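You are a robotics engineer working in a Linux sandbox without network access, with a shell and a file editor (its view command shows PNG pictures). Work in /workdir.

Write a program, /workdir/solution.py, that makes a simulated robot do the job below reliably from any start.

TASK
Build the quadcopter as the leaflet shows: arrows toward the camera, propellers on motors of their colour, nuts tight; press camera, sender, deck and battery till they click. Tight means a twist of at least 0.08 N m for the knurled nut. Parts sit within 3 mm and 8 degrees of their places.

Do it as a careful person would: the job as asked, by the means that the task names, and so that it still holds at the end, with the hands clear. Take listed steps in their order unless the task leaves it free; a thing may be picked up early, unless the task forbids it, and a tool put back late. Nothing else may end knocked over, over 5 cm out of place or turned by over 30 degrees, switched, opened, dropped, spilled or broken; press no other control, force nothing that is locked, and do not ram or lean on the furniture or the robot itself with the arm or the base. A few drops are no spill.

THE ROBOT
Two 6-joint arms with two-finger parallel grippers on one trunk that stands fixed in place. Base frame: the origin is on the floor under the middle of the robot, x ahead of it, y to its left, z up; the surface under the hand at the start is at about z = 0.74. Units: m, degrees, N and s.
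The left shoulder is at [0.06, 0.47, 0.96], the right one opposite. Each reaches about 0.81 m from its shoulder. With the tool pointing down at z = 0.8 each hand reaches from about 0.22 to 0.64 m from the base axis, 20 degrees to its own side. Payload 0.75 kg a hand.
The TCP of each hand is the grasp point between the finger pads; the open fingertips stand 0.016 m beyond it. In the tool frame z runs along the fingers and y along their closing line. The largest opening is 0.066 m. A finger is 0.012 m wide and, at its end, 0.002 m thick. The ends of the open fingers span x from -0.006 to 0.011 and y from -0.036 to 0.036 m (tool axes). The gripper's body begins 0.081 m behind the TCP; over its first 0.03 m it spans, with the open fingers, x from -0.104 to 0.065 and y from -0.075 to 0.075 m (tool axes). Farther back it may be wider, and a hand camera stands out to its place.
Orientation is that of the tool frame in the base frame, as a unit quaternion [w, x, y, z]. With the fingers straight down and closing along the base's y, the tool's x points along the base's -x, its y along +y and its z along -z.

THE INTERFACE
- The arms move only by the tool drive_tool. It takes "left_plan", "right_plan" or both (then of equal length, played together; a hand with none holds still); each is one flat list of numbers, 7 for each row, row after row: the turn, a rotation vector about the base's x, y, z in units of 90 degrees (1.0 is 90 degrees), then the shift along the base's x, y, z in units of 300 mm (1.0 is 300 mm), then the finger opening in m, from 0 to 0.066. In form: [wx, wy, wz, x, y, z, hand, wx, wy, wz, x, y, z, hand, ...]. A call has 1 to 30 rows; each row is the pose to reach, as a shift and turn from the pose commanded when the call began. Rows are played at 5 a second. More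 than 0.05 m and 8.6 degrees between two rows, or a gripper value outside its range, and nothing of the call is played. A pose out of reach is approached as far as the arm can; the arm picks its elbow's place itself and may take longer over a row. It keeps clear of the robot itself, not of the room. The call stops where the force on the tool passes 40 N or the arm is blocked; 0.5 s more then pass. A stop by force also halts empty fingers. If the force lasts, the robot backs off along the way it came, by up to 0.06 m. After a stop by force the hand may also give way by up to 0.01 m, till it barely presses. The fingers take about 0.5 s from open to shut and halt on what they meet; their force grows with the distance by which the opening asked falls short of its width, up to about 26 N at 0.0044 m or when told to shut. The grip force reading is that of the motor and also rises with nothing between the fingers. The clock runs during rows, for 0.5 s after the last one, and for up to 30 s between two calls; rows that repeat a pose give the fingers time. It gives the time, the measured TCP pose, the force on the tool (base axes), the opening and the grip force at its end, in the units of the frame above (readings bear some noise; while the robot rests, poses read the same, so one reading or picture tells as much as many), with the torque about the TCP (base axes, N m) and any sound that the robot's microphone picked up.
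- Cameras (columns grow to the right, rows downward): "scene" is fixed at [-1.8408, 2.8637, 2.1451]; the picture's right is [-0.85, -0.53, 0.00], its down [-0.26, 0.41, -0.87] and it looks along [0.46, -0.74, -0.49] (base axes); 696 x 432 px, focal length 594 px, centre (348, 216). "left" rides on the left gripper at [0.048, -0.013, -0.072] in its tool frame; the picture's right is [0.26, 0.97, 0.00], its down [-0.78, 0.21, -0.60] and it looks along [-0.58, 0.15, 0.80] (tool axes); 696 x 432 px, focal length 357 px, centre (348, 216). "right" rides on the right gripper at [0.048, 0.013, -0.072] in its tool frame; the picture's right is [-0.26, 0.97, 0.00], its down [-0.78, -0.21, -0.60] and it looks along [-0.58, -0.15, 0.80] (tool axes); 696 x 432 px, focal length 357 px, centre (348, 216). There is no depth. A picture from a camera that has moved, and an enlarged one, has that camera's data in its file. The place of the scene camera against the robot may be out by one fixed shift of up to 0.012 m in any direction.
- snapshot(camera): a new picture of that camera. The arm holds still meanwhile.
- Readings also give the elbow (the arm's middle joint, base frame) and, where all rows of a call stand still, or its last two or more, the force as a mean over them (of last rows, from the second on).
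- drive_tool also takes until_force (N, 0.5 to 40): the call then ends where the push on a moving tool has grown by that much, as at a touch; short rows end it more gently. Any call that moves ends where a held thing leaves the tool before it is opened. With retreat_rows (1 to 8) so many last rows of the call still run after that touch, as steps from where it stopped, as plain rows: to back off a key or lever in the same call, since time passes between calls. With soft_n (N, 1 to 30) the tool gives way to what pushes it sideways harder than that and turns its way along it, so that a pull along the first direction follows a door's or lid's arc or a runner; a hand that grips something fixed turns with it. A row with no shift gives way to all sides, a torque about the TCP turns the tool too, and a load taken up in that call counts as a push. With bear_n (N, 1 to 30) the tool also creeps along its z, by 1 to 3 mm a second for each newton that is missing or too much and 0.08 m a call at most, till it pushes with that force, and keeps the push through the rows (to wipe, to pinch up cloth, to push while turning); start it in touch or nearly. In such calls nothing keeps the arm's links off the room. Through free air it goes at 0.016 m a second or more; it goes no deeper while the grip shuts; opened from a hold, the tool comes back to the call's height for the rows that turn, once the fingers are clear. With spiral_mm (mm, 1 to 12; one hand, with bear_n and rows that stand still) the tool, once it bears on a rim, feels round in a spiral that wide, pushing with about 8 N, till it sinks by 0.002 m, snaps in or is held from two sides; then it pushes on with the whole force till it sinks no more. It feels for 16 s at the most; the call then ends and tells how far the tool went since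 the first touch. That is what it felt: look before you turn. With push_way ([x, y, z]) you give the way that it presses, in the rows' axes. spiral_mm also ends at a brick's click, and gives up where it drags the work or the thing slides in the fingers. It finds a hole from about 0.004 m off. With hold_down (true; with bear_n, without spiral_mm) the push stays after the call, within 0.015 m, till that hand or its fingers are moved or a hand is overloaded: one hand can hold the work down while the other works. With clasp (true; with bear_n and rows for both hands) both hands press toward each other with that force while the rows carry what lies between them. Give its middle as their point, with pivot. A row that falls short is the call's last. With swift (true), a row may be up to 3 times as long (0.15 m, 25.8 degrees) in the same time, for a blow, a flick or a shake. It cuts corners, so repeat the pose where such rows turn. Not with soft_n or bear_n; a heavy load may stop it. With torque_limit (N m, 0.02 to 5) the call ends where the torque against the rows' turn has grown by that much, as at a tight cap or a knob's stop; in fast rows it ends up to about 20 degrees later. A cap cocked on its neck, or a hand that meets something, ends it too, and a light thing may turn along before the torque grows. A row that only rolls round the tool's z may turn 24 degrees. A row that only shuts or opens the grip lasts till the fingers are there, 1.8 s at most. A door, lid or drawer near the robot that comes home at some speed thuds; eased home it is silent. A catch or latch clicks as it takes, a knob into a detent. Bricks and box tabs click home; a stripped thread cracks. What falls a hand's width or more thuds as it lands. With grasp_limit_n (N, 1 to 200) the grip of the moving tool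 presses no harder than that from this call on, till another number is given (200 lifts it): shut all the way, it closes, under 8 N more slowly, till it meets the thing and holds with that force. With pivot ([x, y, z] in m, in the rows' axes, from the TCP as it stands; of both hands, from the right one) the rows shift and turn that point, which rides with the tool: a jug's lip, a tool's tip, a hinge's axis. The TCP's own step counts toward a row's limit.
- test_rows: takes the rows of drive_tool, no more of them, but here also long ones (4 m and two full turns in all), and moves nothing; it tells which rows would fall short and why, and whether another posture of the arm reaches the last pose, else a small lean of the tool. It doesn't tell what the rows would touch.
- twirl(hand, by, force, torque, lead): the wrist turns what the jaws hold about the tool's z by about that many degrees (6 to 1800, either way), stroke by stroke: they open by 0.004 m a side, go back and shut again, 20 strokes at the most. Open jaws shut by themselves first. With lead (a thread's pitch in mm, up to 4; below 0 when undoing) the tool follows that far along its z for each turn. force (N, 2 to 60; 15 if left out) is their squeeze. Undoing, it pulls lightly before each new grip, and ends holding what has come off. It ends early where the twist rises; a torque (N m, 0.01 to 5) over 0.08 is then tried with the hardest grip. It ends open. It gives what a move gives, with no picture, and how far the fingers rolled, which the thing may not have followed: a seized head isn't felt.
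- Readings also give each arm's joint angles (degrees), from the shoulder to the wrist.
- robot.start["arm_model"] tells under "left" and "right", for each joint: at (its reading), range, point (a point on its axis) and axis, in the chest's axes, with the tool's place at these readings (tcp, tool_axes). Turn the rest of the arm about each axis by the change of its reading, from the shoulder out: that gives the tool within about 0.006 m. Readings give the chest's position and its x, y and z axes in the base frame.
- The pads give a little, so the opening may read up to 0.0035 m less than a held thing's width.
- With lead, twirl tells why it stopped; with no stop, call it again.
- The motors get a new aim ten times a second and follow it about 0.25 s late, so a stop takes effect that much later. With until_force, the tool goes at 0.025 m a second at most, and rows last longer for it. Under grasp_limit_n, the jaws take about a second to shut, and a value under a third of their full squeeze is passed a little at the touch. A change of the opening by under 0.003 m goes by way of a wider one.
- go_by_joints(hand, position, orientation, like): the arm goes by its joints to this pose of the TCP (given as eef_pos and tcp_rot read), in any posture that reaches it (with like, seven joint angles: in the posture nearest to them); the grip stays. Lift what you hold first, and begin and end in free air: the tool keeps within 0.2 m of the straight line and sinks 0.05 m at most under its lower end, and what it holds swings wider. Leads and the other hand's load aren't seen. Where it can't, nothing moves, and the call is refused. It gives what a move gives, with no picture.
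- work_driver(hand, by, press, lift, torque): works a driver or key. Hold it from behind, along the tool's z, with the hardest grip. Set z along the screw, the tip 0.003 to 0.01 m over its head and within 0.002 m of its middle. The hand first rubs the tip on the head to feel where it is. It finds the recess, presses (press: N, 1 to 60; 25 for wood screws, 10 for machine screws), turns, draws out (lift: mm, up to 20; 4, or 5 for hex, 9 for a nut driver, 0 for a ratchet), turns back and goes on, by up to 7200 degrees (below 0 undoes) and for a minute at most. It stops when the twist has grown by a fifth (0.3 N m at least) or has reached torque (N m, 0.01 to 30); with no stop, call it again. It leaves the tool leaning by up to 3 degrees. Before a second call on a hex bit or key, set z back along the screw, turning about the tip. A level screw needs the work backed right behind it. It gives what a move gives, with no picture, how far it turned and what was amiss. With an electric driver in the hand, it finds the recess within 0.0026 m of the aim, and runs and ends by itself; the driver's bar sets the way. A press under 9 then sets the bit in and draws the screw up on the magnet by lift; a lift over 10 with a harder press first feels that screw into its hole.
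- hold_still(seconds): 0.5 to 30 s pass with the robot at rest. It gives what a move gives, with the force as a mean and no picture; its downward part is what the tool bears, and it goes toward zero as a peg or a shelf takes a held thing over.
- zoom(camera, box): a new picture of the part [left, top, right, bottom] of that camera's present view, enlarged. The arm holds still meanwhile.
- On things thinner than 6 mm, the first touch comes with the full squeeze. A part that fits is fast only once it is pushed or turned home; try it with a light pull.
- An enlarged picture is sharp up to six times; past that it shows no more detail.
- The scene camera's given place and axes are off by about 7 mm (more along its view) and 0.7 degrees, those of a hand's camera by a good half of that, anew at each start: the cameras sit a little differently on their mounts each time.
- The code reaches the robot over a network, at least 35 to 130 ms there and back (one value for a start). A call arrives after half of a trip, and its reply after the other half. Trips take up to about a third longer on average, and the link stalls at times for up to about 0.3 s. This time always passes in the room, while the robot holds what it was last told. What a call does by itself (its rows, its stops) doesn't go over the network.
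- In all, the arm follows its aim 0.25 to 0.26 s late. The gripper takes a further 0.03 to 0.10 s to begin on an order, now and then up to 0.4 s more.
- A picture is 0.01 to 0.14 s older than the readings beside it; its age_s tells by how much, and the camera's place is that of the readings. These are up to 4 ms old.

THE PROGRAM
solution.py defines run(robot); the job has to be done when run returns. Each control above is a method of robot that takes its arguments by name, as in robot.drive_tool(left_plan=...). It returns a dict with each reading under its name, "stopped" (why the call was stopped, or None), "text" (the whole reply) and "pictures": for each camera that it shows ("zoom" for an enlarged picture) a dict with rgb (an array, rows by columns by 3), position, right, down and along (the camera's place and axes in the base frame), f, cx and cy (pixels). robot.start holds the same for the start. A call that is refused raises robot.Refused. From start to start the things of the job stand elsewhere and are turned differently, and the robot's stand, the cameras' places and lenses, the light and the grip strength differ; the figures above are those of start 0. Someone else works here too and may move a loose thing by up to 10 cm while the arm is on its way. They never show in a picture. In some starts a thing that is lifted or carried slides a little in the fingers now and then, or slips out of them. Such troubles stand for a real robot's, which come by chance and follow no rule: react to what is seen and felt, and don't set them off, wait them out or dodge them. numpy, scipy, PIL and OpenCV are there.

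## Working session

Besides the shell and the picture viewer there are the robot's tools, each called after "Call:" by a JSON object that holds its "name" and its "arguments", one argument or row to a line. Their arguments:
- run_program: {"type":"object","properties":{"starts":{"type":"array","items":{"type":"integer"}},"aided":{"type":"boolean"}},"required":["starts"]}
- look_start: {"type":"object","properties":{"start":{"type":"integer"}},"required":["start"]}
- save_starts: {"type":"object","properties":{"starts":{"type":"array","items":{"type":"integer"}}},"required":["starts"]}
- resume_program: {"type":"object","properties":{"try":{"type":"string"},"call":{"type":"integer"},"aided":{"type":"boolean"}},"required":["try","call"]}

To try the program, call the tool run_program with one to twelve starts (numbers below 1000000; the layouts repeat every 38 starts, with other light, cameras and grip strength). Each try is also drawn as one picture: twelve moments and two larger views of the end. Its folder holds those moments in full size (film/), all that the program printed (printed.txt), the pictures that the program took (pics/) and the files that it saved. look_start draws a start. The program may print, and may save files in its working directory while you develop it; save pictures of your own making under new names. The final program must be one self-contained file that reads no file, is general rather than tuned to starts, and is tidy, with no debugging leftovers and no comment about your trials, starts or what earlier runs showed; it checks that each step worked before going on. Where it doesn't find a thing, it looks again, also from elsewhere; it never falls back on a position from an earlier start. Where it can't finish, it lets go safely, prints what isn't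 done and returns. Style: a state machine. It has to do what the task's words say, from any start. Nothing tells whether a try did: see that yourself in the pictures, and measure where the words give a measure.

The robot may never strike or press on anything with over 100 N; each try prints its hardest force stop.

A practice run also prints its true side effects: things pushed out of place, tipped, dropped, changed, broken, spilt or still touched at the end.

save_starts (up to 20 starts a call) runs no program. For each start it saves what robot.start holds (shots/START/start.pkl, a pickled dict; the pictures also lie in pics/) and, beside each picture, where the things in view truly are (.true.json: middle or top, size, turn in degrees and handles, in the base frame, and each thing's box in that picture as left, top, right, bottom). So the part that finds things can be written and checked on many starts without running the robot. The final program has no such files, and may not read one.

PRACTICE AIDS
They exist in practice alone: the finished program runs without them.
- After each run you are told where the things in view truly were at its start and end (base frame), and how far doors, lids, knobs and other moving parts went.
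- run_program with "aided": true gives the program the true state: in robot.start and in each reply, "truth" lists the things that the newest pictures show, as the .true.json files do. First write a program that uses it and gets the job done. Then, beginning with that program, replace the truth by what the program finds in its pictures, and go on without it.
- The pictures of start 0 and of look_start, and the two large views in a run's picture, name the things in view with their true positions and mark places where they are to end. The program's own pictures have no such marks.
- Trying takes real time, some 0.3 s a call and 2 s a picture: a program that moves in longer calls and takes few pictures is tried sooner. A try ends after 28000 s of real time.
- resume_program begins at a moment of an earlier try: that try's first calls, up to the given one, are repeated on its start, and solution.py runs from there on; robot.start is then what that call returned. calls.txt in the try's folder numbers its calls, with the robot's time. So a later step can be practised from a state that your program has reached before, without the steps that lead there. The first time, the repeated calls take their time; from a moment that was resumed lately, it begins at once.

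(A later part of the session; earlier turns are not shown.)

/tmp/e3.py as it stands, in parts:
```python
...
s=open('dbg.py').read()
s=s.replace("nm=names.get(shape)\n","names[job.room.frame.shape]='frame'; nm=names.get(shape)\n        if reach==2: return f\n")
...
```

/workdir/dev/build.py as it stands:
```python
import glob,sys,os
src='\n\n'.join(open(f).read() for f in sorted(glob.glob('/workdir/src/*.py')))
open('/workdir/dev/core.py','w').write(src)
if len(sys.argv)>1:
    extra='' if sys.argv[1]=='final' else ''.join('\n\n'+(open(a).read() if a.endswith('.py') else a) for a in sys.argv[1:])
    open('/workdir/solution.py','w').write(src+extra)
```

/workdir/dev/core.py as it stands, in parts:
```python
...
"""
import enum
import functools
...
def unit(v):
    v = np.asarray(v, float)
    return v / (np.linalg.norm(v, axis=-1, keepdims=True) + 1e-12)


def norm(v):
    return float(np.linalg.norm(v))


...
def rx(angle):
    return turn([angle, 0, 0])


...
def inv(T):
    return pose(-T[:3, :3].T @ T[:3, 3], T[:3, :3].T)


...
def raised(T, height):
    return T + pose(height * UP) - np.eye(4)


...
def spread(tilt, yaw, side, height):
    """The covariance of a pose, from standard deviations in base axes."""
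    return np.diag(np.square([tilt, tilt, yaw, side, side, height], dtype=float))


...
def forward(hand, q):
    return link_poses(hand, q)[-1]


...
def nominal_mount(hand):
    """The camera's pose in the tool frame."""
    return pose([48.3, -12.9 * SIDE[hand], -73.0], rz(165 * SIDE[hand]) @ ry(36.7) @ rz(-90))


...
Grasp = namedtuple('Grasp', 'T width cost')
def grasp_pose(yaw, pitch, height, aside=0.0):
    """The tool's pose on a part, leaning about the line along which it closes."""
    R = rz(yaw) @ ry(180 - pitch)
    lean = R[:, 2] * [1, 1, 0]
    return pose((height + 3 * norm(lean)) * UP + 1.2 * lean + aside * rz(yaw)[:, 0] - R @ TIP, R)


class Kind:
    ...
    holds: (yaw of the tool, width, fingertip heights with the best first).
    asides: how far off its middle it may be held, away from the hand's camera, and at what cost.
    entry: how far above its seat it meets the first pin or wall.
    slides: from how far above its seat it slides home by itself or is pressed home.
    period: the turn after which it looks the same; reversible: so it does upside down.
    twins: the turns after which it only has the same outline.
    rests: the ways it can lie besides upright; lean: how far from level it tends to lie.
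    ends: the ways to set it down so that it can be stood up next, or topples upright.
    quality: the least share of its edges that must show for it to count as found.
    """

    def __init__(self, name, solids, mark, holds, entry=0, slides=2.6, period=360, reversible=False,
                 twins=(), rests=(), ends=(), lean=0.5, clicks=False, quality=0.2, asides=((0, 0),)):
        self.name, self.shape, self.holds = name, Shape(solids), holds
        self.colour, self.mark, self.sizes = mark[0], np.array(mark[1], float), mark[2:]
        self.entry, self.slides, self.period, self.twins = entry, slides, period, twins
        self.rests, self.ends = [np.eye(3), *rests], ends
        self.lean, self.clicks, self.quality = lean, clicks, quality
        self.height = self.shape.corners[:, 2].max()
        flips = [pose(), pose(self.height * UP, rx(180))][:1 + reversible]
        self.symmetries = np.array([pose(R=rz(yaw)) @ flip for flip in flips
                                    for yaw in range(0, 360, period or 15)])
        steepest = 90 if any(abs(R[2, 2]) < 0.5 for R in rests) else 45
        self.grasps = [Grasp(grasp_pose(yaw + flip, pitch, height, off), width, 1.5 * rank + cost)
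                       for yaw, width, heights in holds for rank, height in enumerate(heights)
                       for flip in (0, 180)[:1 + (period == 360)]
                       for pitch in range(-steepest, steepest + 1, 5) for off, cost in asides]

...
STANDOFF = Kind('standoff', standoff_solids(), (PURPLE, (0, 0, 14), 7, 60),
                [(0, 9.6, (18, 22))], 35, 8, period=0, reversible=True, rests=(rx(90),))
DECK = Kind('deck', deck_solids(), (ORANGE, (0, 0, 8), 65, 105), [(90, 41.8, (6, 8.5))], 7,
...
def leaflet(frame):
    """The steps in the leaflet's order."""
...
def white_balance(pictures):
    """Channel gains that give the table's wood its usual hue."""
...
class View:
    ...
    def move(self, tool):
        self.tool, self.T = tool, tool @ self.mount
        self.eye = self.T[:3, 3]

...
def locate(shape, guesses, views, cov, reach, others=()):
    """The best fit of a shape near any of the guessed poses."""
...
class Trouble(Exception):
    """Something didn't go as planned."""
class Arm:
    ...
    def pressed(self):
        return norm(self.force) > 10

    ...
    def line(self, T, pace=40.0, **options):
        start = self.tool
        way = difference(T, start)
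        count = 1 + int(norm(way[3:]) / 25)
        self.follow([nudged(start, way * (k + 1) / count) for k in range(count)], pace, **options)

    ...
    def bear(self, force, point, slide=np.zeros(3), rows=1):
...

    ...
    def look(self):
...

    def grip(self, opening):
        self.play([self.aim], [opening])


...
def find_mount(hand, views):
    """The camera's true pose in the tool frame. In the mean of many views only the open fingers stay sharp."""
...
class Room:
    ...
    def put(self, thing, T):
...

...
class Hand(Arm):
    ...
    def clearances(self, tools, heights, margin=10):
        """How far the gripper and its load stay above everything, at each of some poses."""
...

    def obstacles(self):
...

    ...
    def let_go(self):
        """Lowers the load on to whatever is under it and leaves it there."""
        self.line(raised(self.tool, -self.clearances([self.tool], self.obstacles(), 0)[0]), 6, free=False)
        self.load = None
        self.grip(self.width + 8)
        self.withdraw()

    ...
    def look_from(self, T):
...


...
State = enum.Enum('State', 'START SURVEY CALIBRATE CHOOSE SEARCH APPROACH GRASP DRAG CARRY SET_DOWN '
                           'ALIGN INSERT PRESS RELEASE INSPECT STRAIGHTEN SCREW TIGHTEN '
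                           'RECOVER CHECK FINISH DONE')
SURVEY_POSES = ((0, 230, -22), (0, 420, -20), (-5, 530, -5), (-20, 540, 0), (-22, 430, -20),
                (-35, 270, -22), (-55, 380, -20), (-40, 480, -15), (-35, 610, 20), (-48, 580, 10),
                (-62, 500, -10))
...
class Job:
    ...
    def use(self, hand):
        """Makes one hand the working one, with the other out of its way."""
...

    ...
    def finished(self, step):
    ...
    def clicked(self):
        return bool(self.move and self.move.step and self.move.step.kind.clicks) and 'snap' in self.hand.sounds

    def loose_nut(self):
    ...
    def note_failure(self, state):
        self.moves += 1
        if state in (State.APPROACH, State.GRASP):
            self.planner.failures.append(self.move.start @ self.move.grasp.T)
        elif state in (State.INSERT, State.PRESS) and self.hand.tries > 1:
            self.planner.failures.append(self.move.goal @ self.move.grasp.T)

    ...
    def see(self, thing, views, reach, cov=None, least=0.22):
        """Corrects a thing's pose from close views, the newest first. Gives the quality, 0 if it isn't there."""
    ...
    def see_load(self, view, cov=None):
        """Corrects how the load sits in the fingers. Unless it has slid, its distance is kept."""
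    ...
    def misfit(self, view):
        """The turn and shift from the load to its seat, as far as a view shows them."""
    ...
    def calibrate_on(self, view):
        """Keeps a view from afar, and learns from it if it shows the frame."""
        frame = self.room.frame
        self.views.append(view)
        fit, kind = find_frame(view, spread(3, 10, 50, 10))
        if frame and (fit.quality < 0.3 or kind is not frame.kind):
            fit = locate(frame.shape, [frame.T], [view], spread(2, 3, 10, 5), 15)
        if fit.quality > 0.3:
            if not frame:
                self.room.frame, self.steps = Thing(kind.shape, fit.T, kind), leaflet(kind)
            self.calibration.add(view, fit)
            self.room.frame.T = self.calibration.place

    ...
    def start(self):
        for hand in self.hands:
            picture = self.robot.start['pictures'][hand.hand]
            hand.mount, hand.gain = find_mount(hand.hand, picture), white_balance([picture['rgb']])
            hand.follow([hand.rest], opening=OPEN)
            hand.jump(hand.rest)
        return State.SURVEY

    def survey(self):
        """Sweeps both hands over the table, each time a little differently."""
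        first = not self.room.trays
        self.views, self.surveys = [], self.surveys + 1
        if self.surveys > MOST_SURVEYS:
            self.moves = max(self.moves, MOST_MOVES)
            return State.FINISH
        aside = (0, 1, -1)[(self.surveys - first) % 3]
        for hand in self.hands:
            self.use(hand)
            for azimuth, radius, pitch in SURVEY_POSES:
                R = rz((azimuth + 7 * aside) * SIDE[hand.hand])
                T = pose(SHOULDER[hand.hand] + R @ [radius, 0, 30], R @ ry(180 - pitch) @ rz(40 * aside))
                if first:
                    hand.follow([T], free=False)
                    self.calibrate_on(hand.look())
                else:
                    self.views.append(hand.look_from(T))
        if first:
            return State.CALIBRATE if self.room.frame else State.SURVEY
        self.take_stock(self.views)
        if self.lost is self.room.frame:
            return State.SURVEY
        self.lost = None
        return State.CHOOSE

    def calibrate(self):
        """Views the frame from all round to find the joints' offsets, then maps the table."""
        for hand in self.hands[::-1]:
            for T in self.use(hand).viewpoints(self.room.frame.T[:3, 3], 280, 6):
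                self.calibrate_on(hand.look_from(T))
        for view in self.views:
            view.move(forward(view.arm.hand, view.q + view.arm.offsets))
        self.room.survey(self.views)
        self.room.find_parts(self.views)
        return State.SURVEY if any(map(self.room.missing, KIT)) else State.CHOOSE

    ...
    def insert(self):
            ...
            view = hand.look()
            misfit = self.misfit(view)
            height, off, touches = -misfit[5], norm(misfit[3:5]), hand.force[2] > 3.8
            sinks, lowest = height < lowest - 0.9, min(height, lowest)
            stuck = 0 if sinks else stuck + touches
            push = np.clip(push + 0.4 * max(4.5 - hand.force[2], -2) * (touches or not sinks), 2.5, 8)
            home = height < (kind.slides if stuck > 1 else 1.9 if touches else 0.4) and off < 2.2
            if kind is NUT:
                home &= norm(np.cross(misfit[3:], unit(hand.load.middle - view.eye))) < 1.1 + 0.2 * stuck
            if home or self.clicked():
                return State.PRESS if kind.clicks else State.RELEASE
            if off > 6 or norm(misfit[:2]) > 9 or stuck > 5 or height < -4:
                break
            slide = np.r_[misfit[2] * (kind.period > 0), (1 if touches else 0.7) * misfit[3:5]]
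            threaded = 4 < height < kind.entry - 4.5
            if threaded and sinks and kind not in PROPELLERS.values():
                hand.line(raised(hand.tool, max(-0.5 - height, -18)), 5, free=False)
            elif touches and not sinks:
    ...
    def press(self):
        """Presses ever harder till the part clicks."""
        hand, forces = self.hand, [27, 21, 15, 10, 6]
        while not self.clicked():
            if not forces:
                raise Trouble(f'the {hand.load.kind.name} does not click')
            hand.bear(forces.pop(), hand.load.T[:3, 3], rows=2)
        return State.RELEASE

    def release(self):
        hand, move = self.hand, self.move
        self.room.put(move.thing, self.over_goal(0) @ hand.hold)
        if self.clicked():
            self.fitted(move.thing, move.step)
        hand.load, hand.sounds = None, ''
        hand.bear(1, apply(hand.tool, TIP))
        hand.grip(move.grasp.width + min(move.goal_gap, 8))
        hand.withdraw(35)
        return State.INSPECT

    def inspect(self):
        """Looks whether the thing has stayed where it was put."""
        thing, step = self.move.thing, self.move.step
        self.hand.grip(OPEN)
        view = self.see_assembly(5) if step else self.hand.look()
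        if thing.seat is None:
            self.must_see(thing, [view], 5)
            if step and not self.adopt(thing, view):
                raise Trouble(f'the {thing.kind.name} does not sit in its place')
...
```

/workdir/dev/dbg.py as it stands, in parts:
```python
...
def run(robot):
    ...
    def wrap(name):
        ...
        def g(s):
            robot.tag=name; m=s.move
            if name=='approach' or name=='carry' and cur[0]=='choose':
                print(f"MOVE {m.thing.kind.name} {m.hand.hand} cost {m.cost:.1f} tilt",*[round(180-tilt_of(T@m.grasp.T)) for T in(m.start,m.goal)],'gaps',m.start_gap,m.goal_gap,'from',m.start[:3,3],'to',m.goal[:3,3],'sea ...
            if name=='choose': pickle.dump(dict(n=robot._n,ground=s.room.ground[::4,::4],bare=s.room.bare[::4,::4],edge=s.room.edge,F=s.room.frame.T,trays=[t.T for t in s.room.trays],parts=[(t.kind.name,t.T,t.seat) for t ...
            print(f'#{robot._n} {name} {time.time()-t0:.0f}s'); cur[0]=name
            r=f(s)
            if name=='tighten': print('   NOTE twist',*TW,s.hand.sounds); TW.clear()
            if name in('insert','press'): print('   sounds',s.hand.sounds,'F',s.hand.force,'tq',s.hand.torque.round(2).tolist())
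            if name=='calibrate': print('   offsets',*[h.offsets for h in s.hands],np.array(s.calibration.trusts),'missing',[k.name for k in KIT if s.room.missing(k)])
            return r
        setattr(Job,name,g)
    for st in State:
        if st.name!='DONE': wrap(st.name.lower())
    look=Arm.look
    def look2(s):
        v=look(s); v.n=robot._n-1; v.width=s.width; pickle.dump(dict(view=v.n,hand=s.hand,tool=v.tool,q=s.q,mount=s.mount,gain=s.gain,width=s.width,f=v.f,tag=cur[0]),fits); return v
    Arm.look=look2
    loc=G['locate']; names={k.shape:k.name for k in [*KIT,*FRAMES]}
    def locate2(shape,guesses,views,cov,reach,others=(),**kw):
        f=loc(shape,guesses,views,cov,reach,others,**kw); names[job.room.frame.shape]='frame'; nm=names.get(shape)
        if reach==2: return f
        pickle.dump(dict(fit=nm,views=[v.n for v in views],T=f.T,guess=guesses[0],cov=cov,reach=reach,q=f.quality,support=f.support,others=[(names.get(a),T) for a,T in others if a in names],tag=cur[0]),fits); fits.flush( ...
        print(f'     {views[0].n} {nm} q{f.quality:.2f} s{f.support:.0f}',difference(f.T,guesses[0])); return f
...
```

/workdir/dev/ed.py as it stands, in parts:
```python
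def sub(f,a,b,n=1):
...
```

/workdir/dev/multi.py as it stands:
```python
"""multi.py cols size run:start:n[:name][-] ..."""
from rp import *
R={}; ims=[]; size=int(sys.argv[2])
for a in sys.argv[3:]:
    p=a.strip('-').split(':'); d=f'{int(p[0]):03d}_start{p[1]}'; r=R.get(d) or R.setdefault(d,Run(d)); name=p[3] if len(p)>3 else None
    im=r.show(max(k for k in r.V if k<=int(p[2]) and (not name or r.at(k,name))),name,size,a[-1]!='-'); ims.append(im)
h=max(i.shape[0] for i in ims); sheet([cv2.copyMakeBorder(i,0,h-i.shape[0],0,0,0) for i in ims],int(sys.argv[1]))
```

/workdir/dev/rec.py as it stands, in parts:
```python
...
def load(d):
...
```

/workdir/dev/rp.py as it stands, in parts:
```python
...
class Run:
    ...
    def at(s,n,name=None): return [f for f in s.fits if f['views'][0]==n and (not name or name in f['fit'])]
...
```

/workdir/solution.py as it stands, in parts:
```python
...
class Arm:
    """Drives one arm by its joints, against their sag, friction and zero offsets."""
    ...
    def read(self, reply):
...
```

View /tmp/m.png

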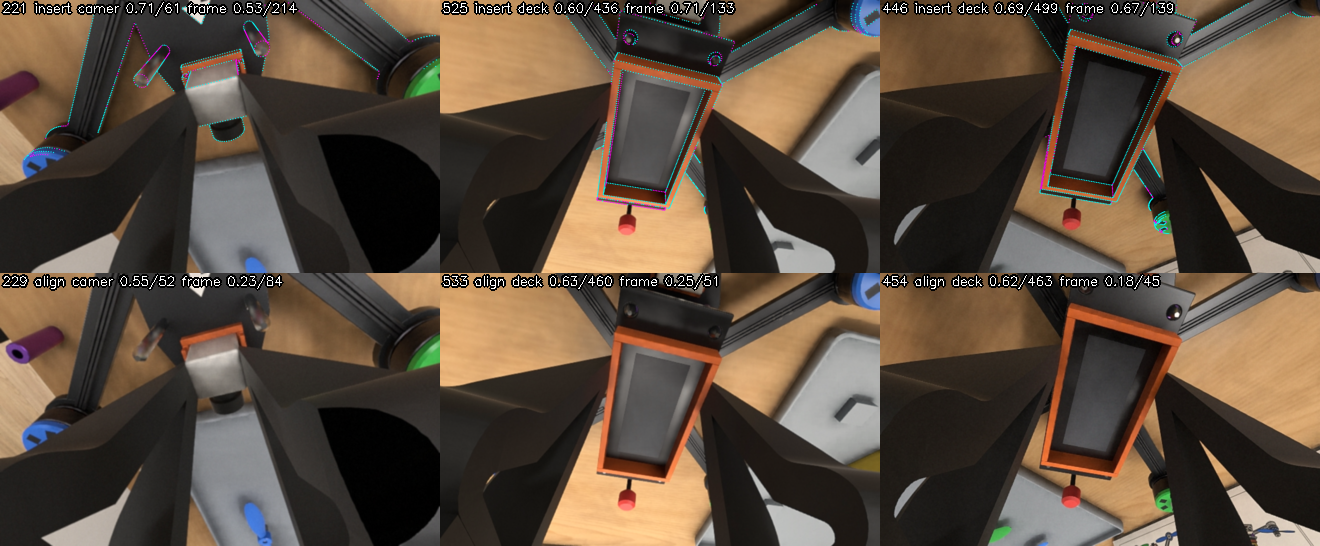

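```bash
cd /workdir/dev; head -14 ../src/a_geom.py; python - <<'E'
from ed import *
sub('k',"'ALIGN INSERT PRESS RELEASE","'ALIGN INSERT PRESS PULL RELEASE")
sub('k','''        return bool(self.move and self.move.step and self.move.step.kind.clicks) and 'snap' in self.hand.sounds
''','''        step = self.move and self.move.step
        return bool(step and step.kind.clicks and (step.done or 'snap' in self.hand.sounds))
''')
sub('k','''            picture = self.robot.start['pictures'][hand.hand]
            hand.mount, hand.gain = find_mount(hand.hand, picture), white_balance([picture['rgb']])
''','''            hand.gain = white_balance([self.robot.start['pictures'][hand.hand]['rgb']])
''')
sub('k','''            self.use(hand)
            for azimuth, radius, pitch in SURVEY_POSES:''','''            self.use(hand)
            views = []
            for azimuth, radius, pitch in SURVEY_POSES:''')
sub('k','''                    self.calibrate_on(hand.look())
                else:
                    self.views.append(hand.look_from(T))
''','''                views.append(hand.look() if first else hand.look_from(T))
            self.views += views
            if first:
                hand.mount = find_mount(hand.hand, views)
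                for view in views:
                    self.calibrate_on(hand.placed(view))
''')
sub('k','''        """Keeps a view from afar, and learns from it if it shows the frame."""
        frame = self.room.frame
        self.views.append(view)
''','''        """Learns from a view from afar if it shows the frame."""
        frame = self.room.frame
''')
sub('k','''                self.calibrate_on(hand.look_from(T))
        for view in self.views:
            view.move(forward(view.arm.hand, view.q + view.arm.offsets))
''','''                self.views.append(hand.look_from(T))
                self.calibrate_on(self.views[-1])
        self.views = [view.arm.placed(view) for view in self.views]
''')
sub('e','''    def grip(self, opening):''','''    def placed(self, view):
        """Puts an earlier view where it was taken, by what is now known of the arm."""
        view.mount = self.mount
        view.move(forward(self.hand, view.q + self.offsets))
        return view

    def grip(self, opening):''')
sub('e','''        return norm(self.force) > 10''','''        """Whether the force is more than the joints' friction, which shows most along a stretched arm."""
        return norm(self.force * [0.6, 0.6, 1]) > 10''')
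sub('k','''            if not forces:
                raise Trouble(f'the {hand.load.kind.name} does not click')
            hand.bear(forces.pop(), hand.load.T[:3, 3], rows=2)
        return State.RELEASE
''','''            if not forces:
                return State.PULL
            hand.bear(forces.pop(), hand.load.T[:3, 3], rows=2)
        return State.RELEASE

    def pull(self):
        """Where no click was heard, lifts the part a little: it is fast if the frame comes with it."""
        hand, frame, step = self.hand, self.room.frame, self.move.step
        hand.bear(1, hand.load.T[:3, 3], rows=2)
        down, standing, sightings = hand.tool, frame.T, []
        hand.line(raised(down, 10), 3, free=False)
        view = hand.look()
        self.see_load(view)
        for T in (standing, hand.load.T @ inv(step.seat)):
            self.room.put(frame, T)
            quality = self.see(frame, [view], 3, spread(2, 1, 1, 1))
            sightings.append((quality, norm((frame.T @ step.seat - hand.load.T)[:3, 3]) < 4))
        self.room.put(frame, standing)
        if not max(sightings)[1]:
            raise Trouble(f'the {step.kind.name} does not click')
        self.finished(step)
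        hand.line(down, 3, free=False)
        return State.RELEASE
''')
sub('k','(State.INSERT, State.PRESS)','(State.INSERT, State.PRESS, State.PULL)')
sub('k','''                home &= norm(np.cross(misfit[3:], unit(hand.load.middle - view.eye))) < 1.1 + 0.2 * stuck
''','''                across = norm(np.cross(misfit[3:], unit(hand.load.middle - view.eye)))
                home &= height < 0.7 + 0.25 * stuck and across < 1.1 + 0.2 * stuck
''')
sub('j','''        self.line(raised(self.tool, -self.clearances([self.tool], self.obstacles(), 0)[0]), 6, free=False)
''','''        with contextlib.suppress(Trouble):
            self.line(raised(self.tool, -self.clearances([self.tool], self.obstacles(), 0)[0]), 6, free=False)
''')
sub('a','import enum','import contextlib\nimport enum')
sub('c','''    quality: the least share of its edges that must show for it to count as found.
''','''    quality: the least share of its edges that must show for it to count as found.
    end_on: the pitches of the tool at which its camera sees too little of the part's length.
''')
sub('c','''quality=0.2, asides=((0, 0),)):''','''quality=0.2, asides=((0, 0),),
                 end_on=()):''')
sub('c','''Grasp(grasp_pose(yaw + flip, pitch, height, off), width, 1.5 * rank + cost)''','''Grasp(grasp_pose(yaw + flip, pitch, height, off), width,
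                             1.5 * rank + cost + 6 * (pitch in end_on))''')
E
python build.py; python - <<'E'
from core import *
for p in range(-60,61,10):
    T=grasp_pose(0,p,18); eye=(T@nominal_mount('left'))[:3,3]; s=unit(eye-[0,0,20]); print(p,round(np.degrees(np.arccos(s[2]))))
E
sed -n 1,135p ../src/i_plan.py
```

```text
"""Builds the quadcopter of the leaflet with two soft arms and their hand cameras.

Lengths are in mm and poses are 4 x 4 matrices in the base frame. Every part has its origin in
the middle of its underside, z up and its front toward -y.
"""
import enum
import functools
import itertools
from collections import namedtuple

import cv2
import numpy as np
from scipy.spatial import ConvexHull, cKDTree
from scipy.spatial.transform import Rotation
-60 33
-50 24
-40 15
-30 8
-20 10
-10 19
0 28
10 38
20 47
30 57
40 67
50 77
60 86
# ---------------------------------------------------------------------------- planning

REGRASP, FRAME_MOVE, EASY_REACH, SWING = 4.0, 8.0, 572.0, 30.0
FINGER_ROOM = ((13, 3, 0.0), (8, 1, 1.5), (5, 0, 5.0), (3, 0, 9.0))

Move = namedtuple('Move', 'cost thing hand grasp start start_gap goal goal_gap index dragged step',
                  defaults=(False, None))


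class Planner:
    """Chooses the next pick and place.

    A leaning tool, tight room, each regrasp and a tool pose that has failed before add cost.
    """

    def __init__(self, room, hands):
        self.room, self.hands, self.failures = room, hands, []

    @staticmethod
    def finger_room(tools, width, heights):
        """For each tool pose, the cost of the room round it and how far the fingers may open."""
        cost, gap = np.full(len(tools), np.inf), np.zeros(len(tools))
        for extra, margin, price in FINGER_ROOM:
            tips, fingers, body = gripper_points(width + 2 * margin + 2, width + extra)
            for which in np.array_split(np.flatnonzero(np.isinf(cost)), 1 + len(tools) // 500):
                for points, aside, over in ((tips, 0, -1.8), (fingers, 2, margin), (body, 7, margin)):
                    which = which[heights.clearance(apply_all(tools[which], points), margin + aside) > over]
                cost[which], gap[which] = price, extra
        return cost, gap

    def ways(self, symmetries, grasps, poses, heights, care=1.0):
        """Cost, finger gap and best symmetry of each grasp, for each pose of a part and each hand."""
        tools = poses[:, None, None] @ symmetries[:, None] @ np.array([g.T for g in grasps])
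        widths = np.broadcast_to([g.width for g in grasps], tools.shape[:3])
        tilt, roll = np.degrees(np.arccos(np.clip([-tools[..., 2, 2], tools[..., 2, 1]], -1, 1)))
        level = (tilt < 63) & (np.abs(roll - 90) < 40)
        cost, gap = np.full((2, *tilt.shape), np.inf), np.zeros(tilt.shape)
        for own, hand in zip(cost, self.hands):
            q = hand.joints_for(tools[level])
            strain = 0.002 * np.abs(q[:, 5]) + 3 * ramp(q[:, 2], 46, 24) ** 2 + ramp(np.abs(q[:, 5]), 155, 169)
            reached = hand.reaches(tools[level]) & hand.reaches(raised(tools[level], 50))
            own[level] = np.where(reached, strain, np.inf)
        for width in {g.width for g in grasps}:
            which = np.isfinite(cost).any(0) & (widths == width)
            price, gap[which] = self.finger_room(tools[which], width, heights)
            cost[:, which] += price
        cost += care * (tilt / 20) ** 2 + ((roll - 90) / 15) ** 2 + [g.cost / 2 for g in grasps]
        for T in self.failures:
            cost += 6 * (np.linalg.norm((tools - T) * [30, 30, 30, 1], axis=(3, 4)) < 25)
        best = cost.argmin(2)
        gap = gap[np.arange(len(poses))[:, None], best, np.arange(len(grasps))]
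        return np.array([cost.min(2), gap, best]).transpose(0, 2, 1, 3)

    def ease(self, kind, poses, heights):
        """The cost of the best grasp on a part, for each of some poses."""
        return self.ways(kind.symmetries, kind.grasps, poses, heights)[0].min((1, 2), initial=np.inf)

    def spots(self, part, heights, rests=()):
        """Free places to set a part down, upright or as it lies: between the hands and near it."""
        kind, side = part.kind, np.sign(part.T[1, 3])
        grid = np.array([(x, y, 0.0) for x in range(250, 600, 14) for y in range(-448, 449, 14)])
        grid[:, 2] = self.room.floor(grid)
        between = np.max([np.linalg.norm(grid - SHOULDER[hand], axis=1) for hand in HANDS], 0)
        near = np.linalg.norm(grid - [380, 250 * side, TABLE], axis=1)
        rests = rests or [R for R in kind.rests if R[2, 2] > 0.9 or R is kind.rest(part.T)]
        poses = []
        for R in [R for rest in rests for R in kind.turns(rest, 30)]:
            middle = R @ kind.shape.middle * [1, 1, 0] + (kind.shape.corners @ R[2]).min() * UP
            points = kind.shape.points @ R.T - middle
            if 0.1 < R[2, 2] < 0.5:
                points = points - points[:, 2:] * R[:, 2]
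            points = grid[:, None] + points
            free = (heights.under(points, 10) <= grid[:, 2:]).all(1)
            free &= on_map(self.room.bare, points - [15, 0, 0]).all(1)
            for distance, count in ((between, 6), (near, 3)):
                left = free.copy()
                for _ in range(count):
                    if left.any():
                        point = grid[left][distance[left].argmin()]
                        left &= np.linalg.norm(grid - point, axis=1) > 30
                        poses.append(pose(point - middle, R))
        return np.array(poses).reshape(-1, 4, 4)

    def transfer(self, thing, goals, heights, extra=0.0, care=1.0, grasps=()):
        """The first move of the cheapest way to bring a thing to one of the goals, or None."""
        symmetries = thing.kind.symmetries
        holder = [hand for hand in self.hands if hand.load is thing]
        grasps = (grasps or thing.kind.grasps) + [
            Grasp(inv(raised(hand.hold, 2.5)), hand.held_width, 0) for hand in holder]
        start = self.ways(symmetries, grasps, thing.T[None], heights)[:, 0]
        for hand in holder:
            start[0] = np.inf
            start[:, self.hands.index(hand), -1] = 0
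        if np.isinf(start[0]).all():
            return None
        ends, extra = self.ways(symmetries, grasps, goals, heights, care), extra + np.zeros(len(goals))
        if (start[0] + ends[0]).min(initial=np.inf) > REGRASP + 1 and thing is not self.room.frame:
            spots = self.spots(thing, heights)
            stops = self.ways(symmetries, grasps, spots, heights)
            onward = (ends[0] + extra[:, None, None]).min(0, initial=np.inf)
            for _ in range(2):
                rest = (stops[0] + onward).min((1, 2)) + REGRASP
                onward = np.minimum(onward, (stops[0] + rest[:, None, None]).min(0, initial=np.inf))
            goals, ends, extra = np.r_[goals, spots], np.hstack([ends, stops]), np.r_[extra, rest]
        total = start[0] + ends[0] + extra[:, None, None]
        if not np.isfinite(total).any():
            return None
        index, hand, grasp = np.unravel_index(total.argmin(), total.shape)
        (_, start_gap, first), (_, goal_gap, last) = start[:, hand, grasp], ends[:, index, hand, grasp]
        first, last = symmetries[[int(first), int(last)]]
        return Move(total.min(), thing, self.hands[hand], grasps[grasp]._replace(T=last @ grasps[grasp].T),
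                    thing.T @ first @ inv(last), start_gap, goals[index], goal_gap, index)

    def mounting(self, steps, without=()):
        """The cheapest move toward one of some steps of the same kind, or None.
        A part in a hand comes first, then one that has been left at a seat."""
        room, kind = self.room, steps[0].kind
        steps = [step for step in steps if kind is not NUT or any(
            hand.reaches(raised(room.frame.T @ step.seat @ grasp_pose(yaw, 0, 4), 15), 42)
            for hand in self.hands for yaw in (0, 180))]
        goals = np.array([room.frame.T @ step.seat for step in steps]).reshape(-1, 4, 4)
        takes = {part: np.array([Thing(kind.shape, goal).distance(part.middle) < 4.5 for goal in goals])
                 for part in room.loose() if part not in without}
        parts = [part for part in takes if part.kind is kind and steps]
        parts = ([hand.load for hand in self.hands if hand.load in parts]
                 or [part for part in parts if takes[part].any()] or parts)
        moves = [self.transfer(part, goals, room.heights([part, *without]),
                               np.where(sum(takes.values()) > takes[part], np.inf, 0), care=3) for part in parts]
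        move = min(filter(None, moves), key=lambda move: move.cost, default=None)
        return move._replace(step=steps[move.index]) if move and move.index < len(steps) else move

    def straightening(self, blade):
        """A move that swings a mounted propeller back toward its place, or None."""
        room, angle = self.room, np.clip(-yaw_of(blade.seat), -SWING, SWING)
        lane = np.array([blade.T @ pose(R=rz(angle * part)) for part in (0, 0.5, 1)])
```

```bash
cd /workdir/dev; python - <<'E'
from ed import *
sub('c','+ 6 * (pitch in end_on)','+ 4 * (pitch in end_on)')
sub('c','period=0, reversible=True, rests=(rx(90),))','period=0, reversible=True, rests=(rx(90),),\n                end_on=range(-45, -9))')
E
python build.py; cat > t_pull.py <<'E'
from rp import *
np.set_printoptions(precision=1,suppress=True,linewidth=170)
for run,ns,name,ref in (('025_start67',(229,215,217),'camera',221),('025_start60',(533,517,519),'deck',525),('025_start43',(454,436,438,440),'deck',446)):
    r=Run(run); k=r.kinds['frame']; seat=[s for s in leaflet(k) if s.kind.name==name][0].seat
    f0=r.at(ref,'frame')[-1]; standing=f0['T']
    for n in ns:
        if not r.at(n,name): continue
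        v=r.view(n); L=r.at(n,name)[-1]['T']; out=[]
        for T in (standing,L@inv(seat)):
            oth=[(r.kinds[a].shape,T@inv(standing)@P) for a,P in f0['others'] if a!=name]+[(r.kinds[name].shape,L)]
            f=locate(k.shape,[T],[v],spread(2,1,1,1),3,oth); out.append(f"q{f.quality:.2f} d{norm((f.T@seat-L)[:3,3]):.1f}")
        print(run,n,'height',round((L-standing@seat)[2,3],1),out)
E
python t_pull.py
```

```text
025_start67 229 height 20.5 ['q0.14 d21.4', 'q0.56 d0.6']
025_start67 215 height 5.1 ['q0.53 d4.9', 'q0.53 d4.9']
025_start67 217 height 3.3 ['q0.52 d3.2', 'q0.52 d3.2']
025_start60 533 height 20.2 ['q0.23 d23.1', 'q0.69 d0.1']
025_start60 517 height -11.1 ['q0.00 d372.8', 'q0.07 d0.9']
025_start60 519 height 20.3 ['q0.75 d20.3', 'q0.25 d3.6']
025_start43 454 height 24.6 ['q0.21 d23.4', 'q0.69 d0.1']
025_start43 436 height 9.6 ['q0.70 d10.0', 'q0.35 d4.4']
025_start43 438 height 6.7 ['q0.67 d6.8', 'q0.66 d3.4']
025_start43 440 height 4.9 ['q0.68 d5.4', 'q0.60 d2.0']
```

```bash
cd /workdir/dev
python - <<'E'
s=open('dbg.py').read()
s=s.replace("if name in('insert','press')","if name in('insert','press','pull')")
s=s.replace("    look=Arm.look\n","""    pl=Arm.placed
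    def pl2(s,v):
        v=pl(s,v); pickle.dump(dict(view=v.n,hand=s.hand,tool=v.tool,q=v.q,mount=s.mount,gain=s.gain,width=v.width,f=v.f,tag=cur[0]),fits); return v
    Arm.placed=pl2
    look=Arm.look
""")
open('dbg.py','w').write(s)
E
python build.py dbg.py; cp -r ../src ../old/src_026; python -c "import ast;ast.parse(open('../solution.py').read())"; df -h /workdir | tail -1
```

```text
/dev/vda        252G   12G   70G  15% /
```

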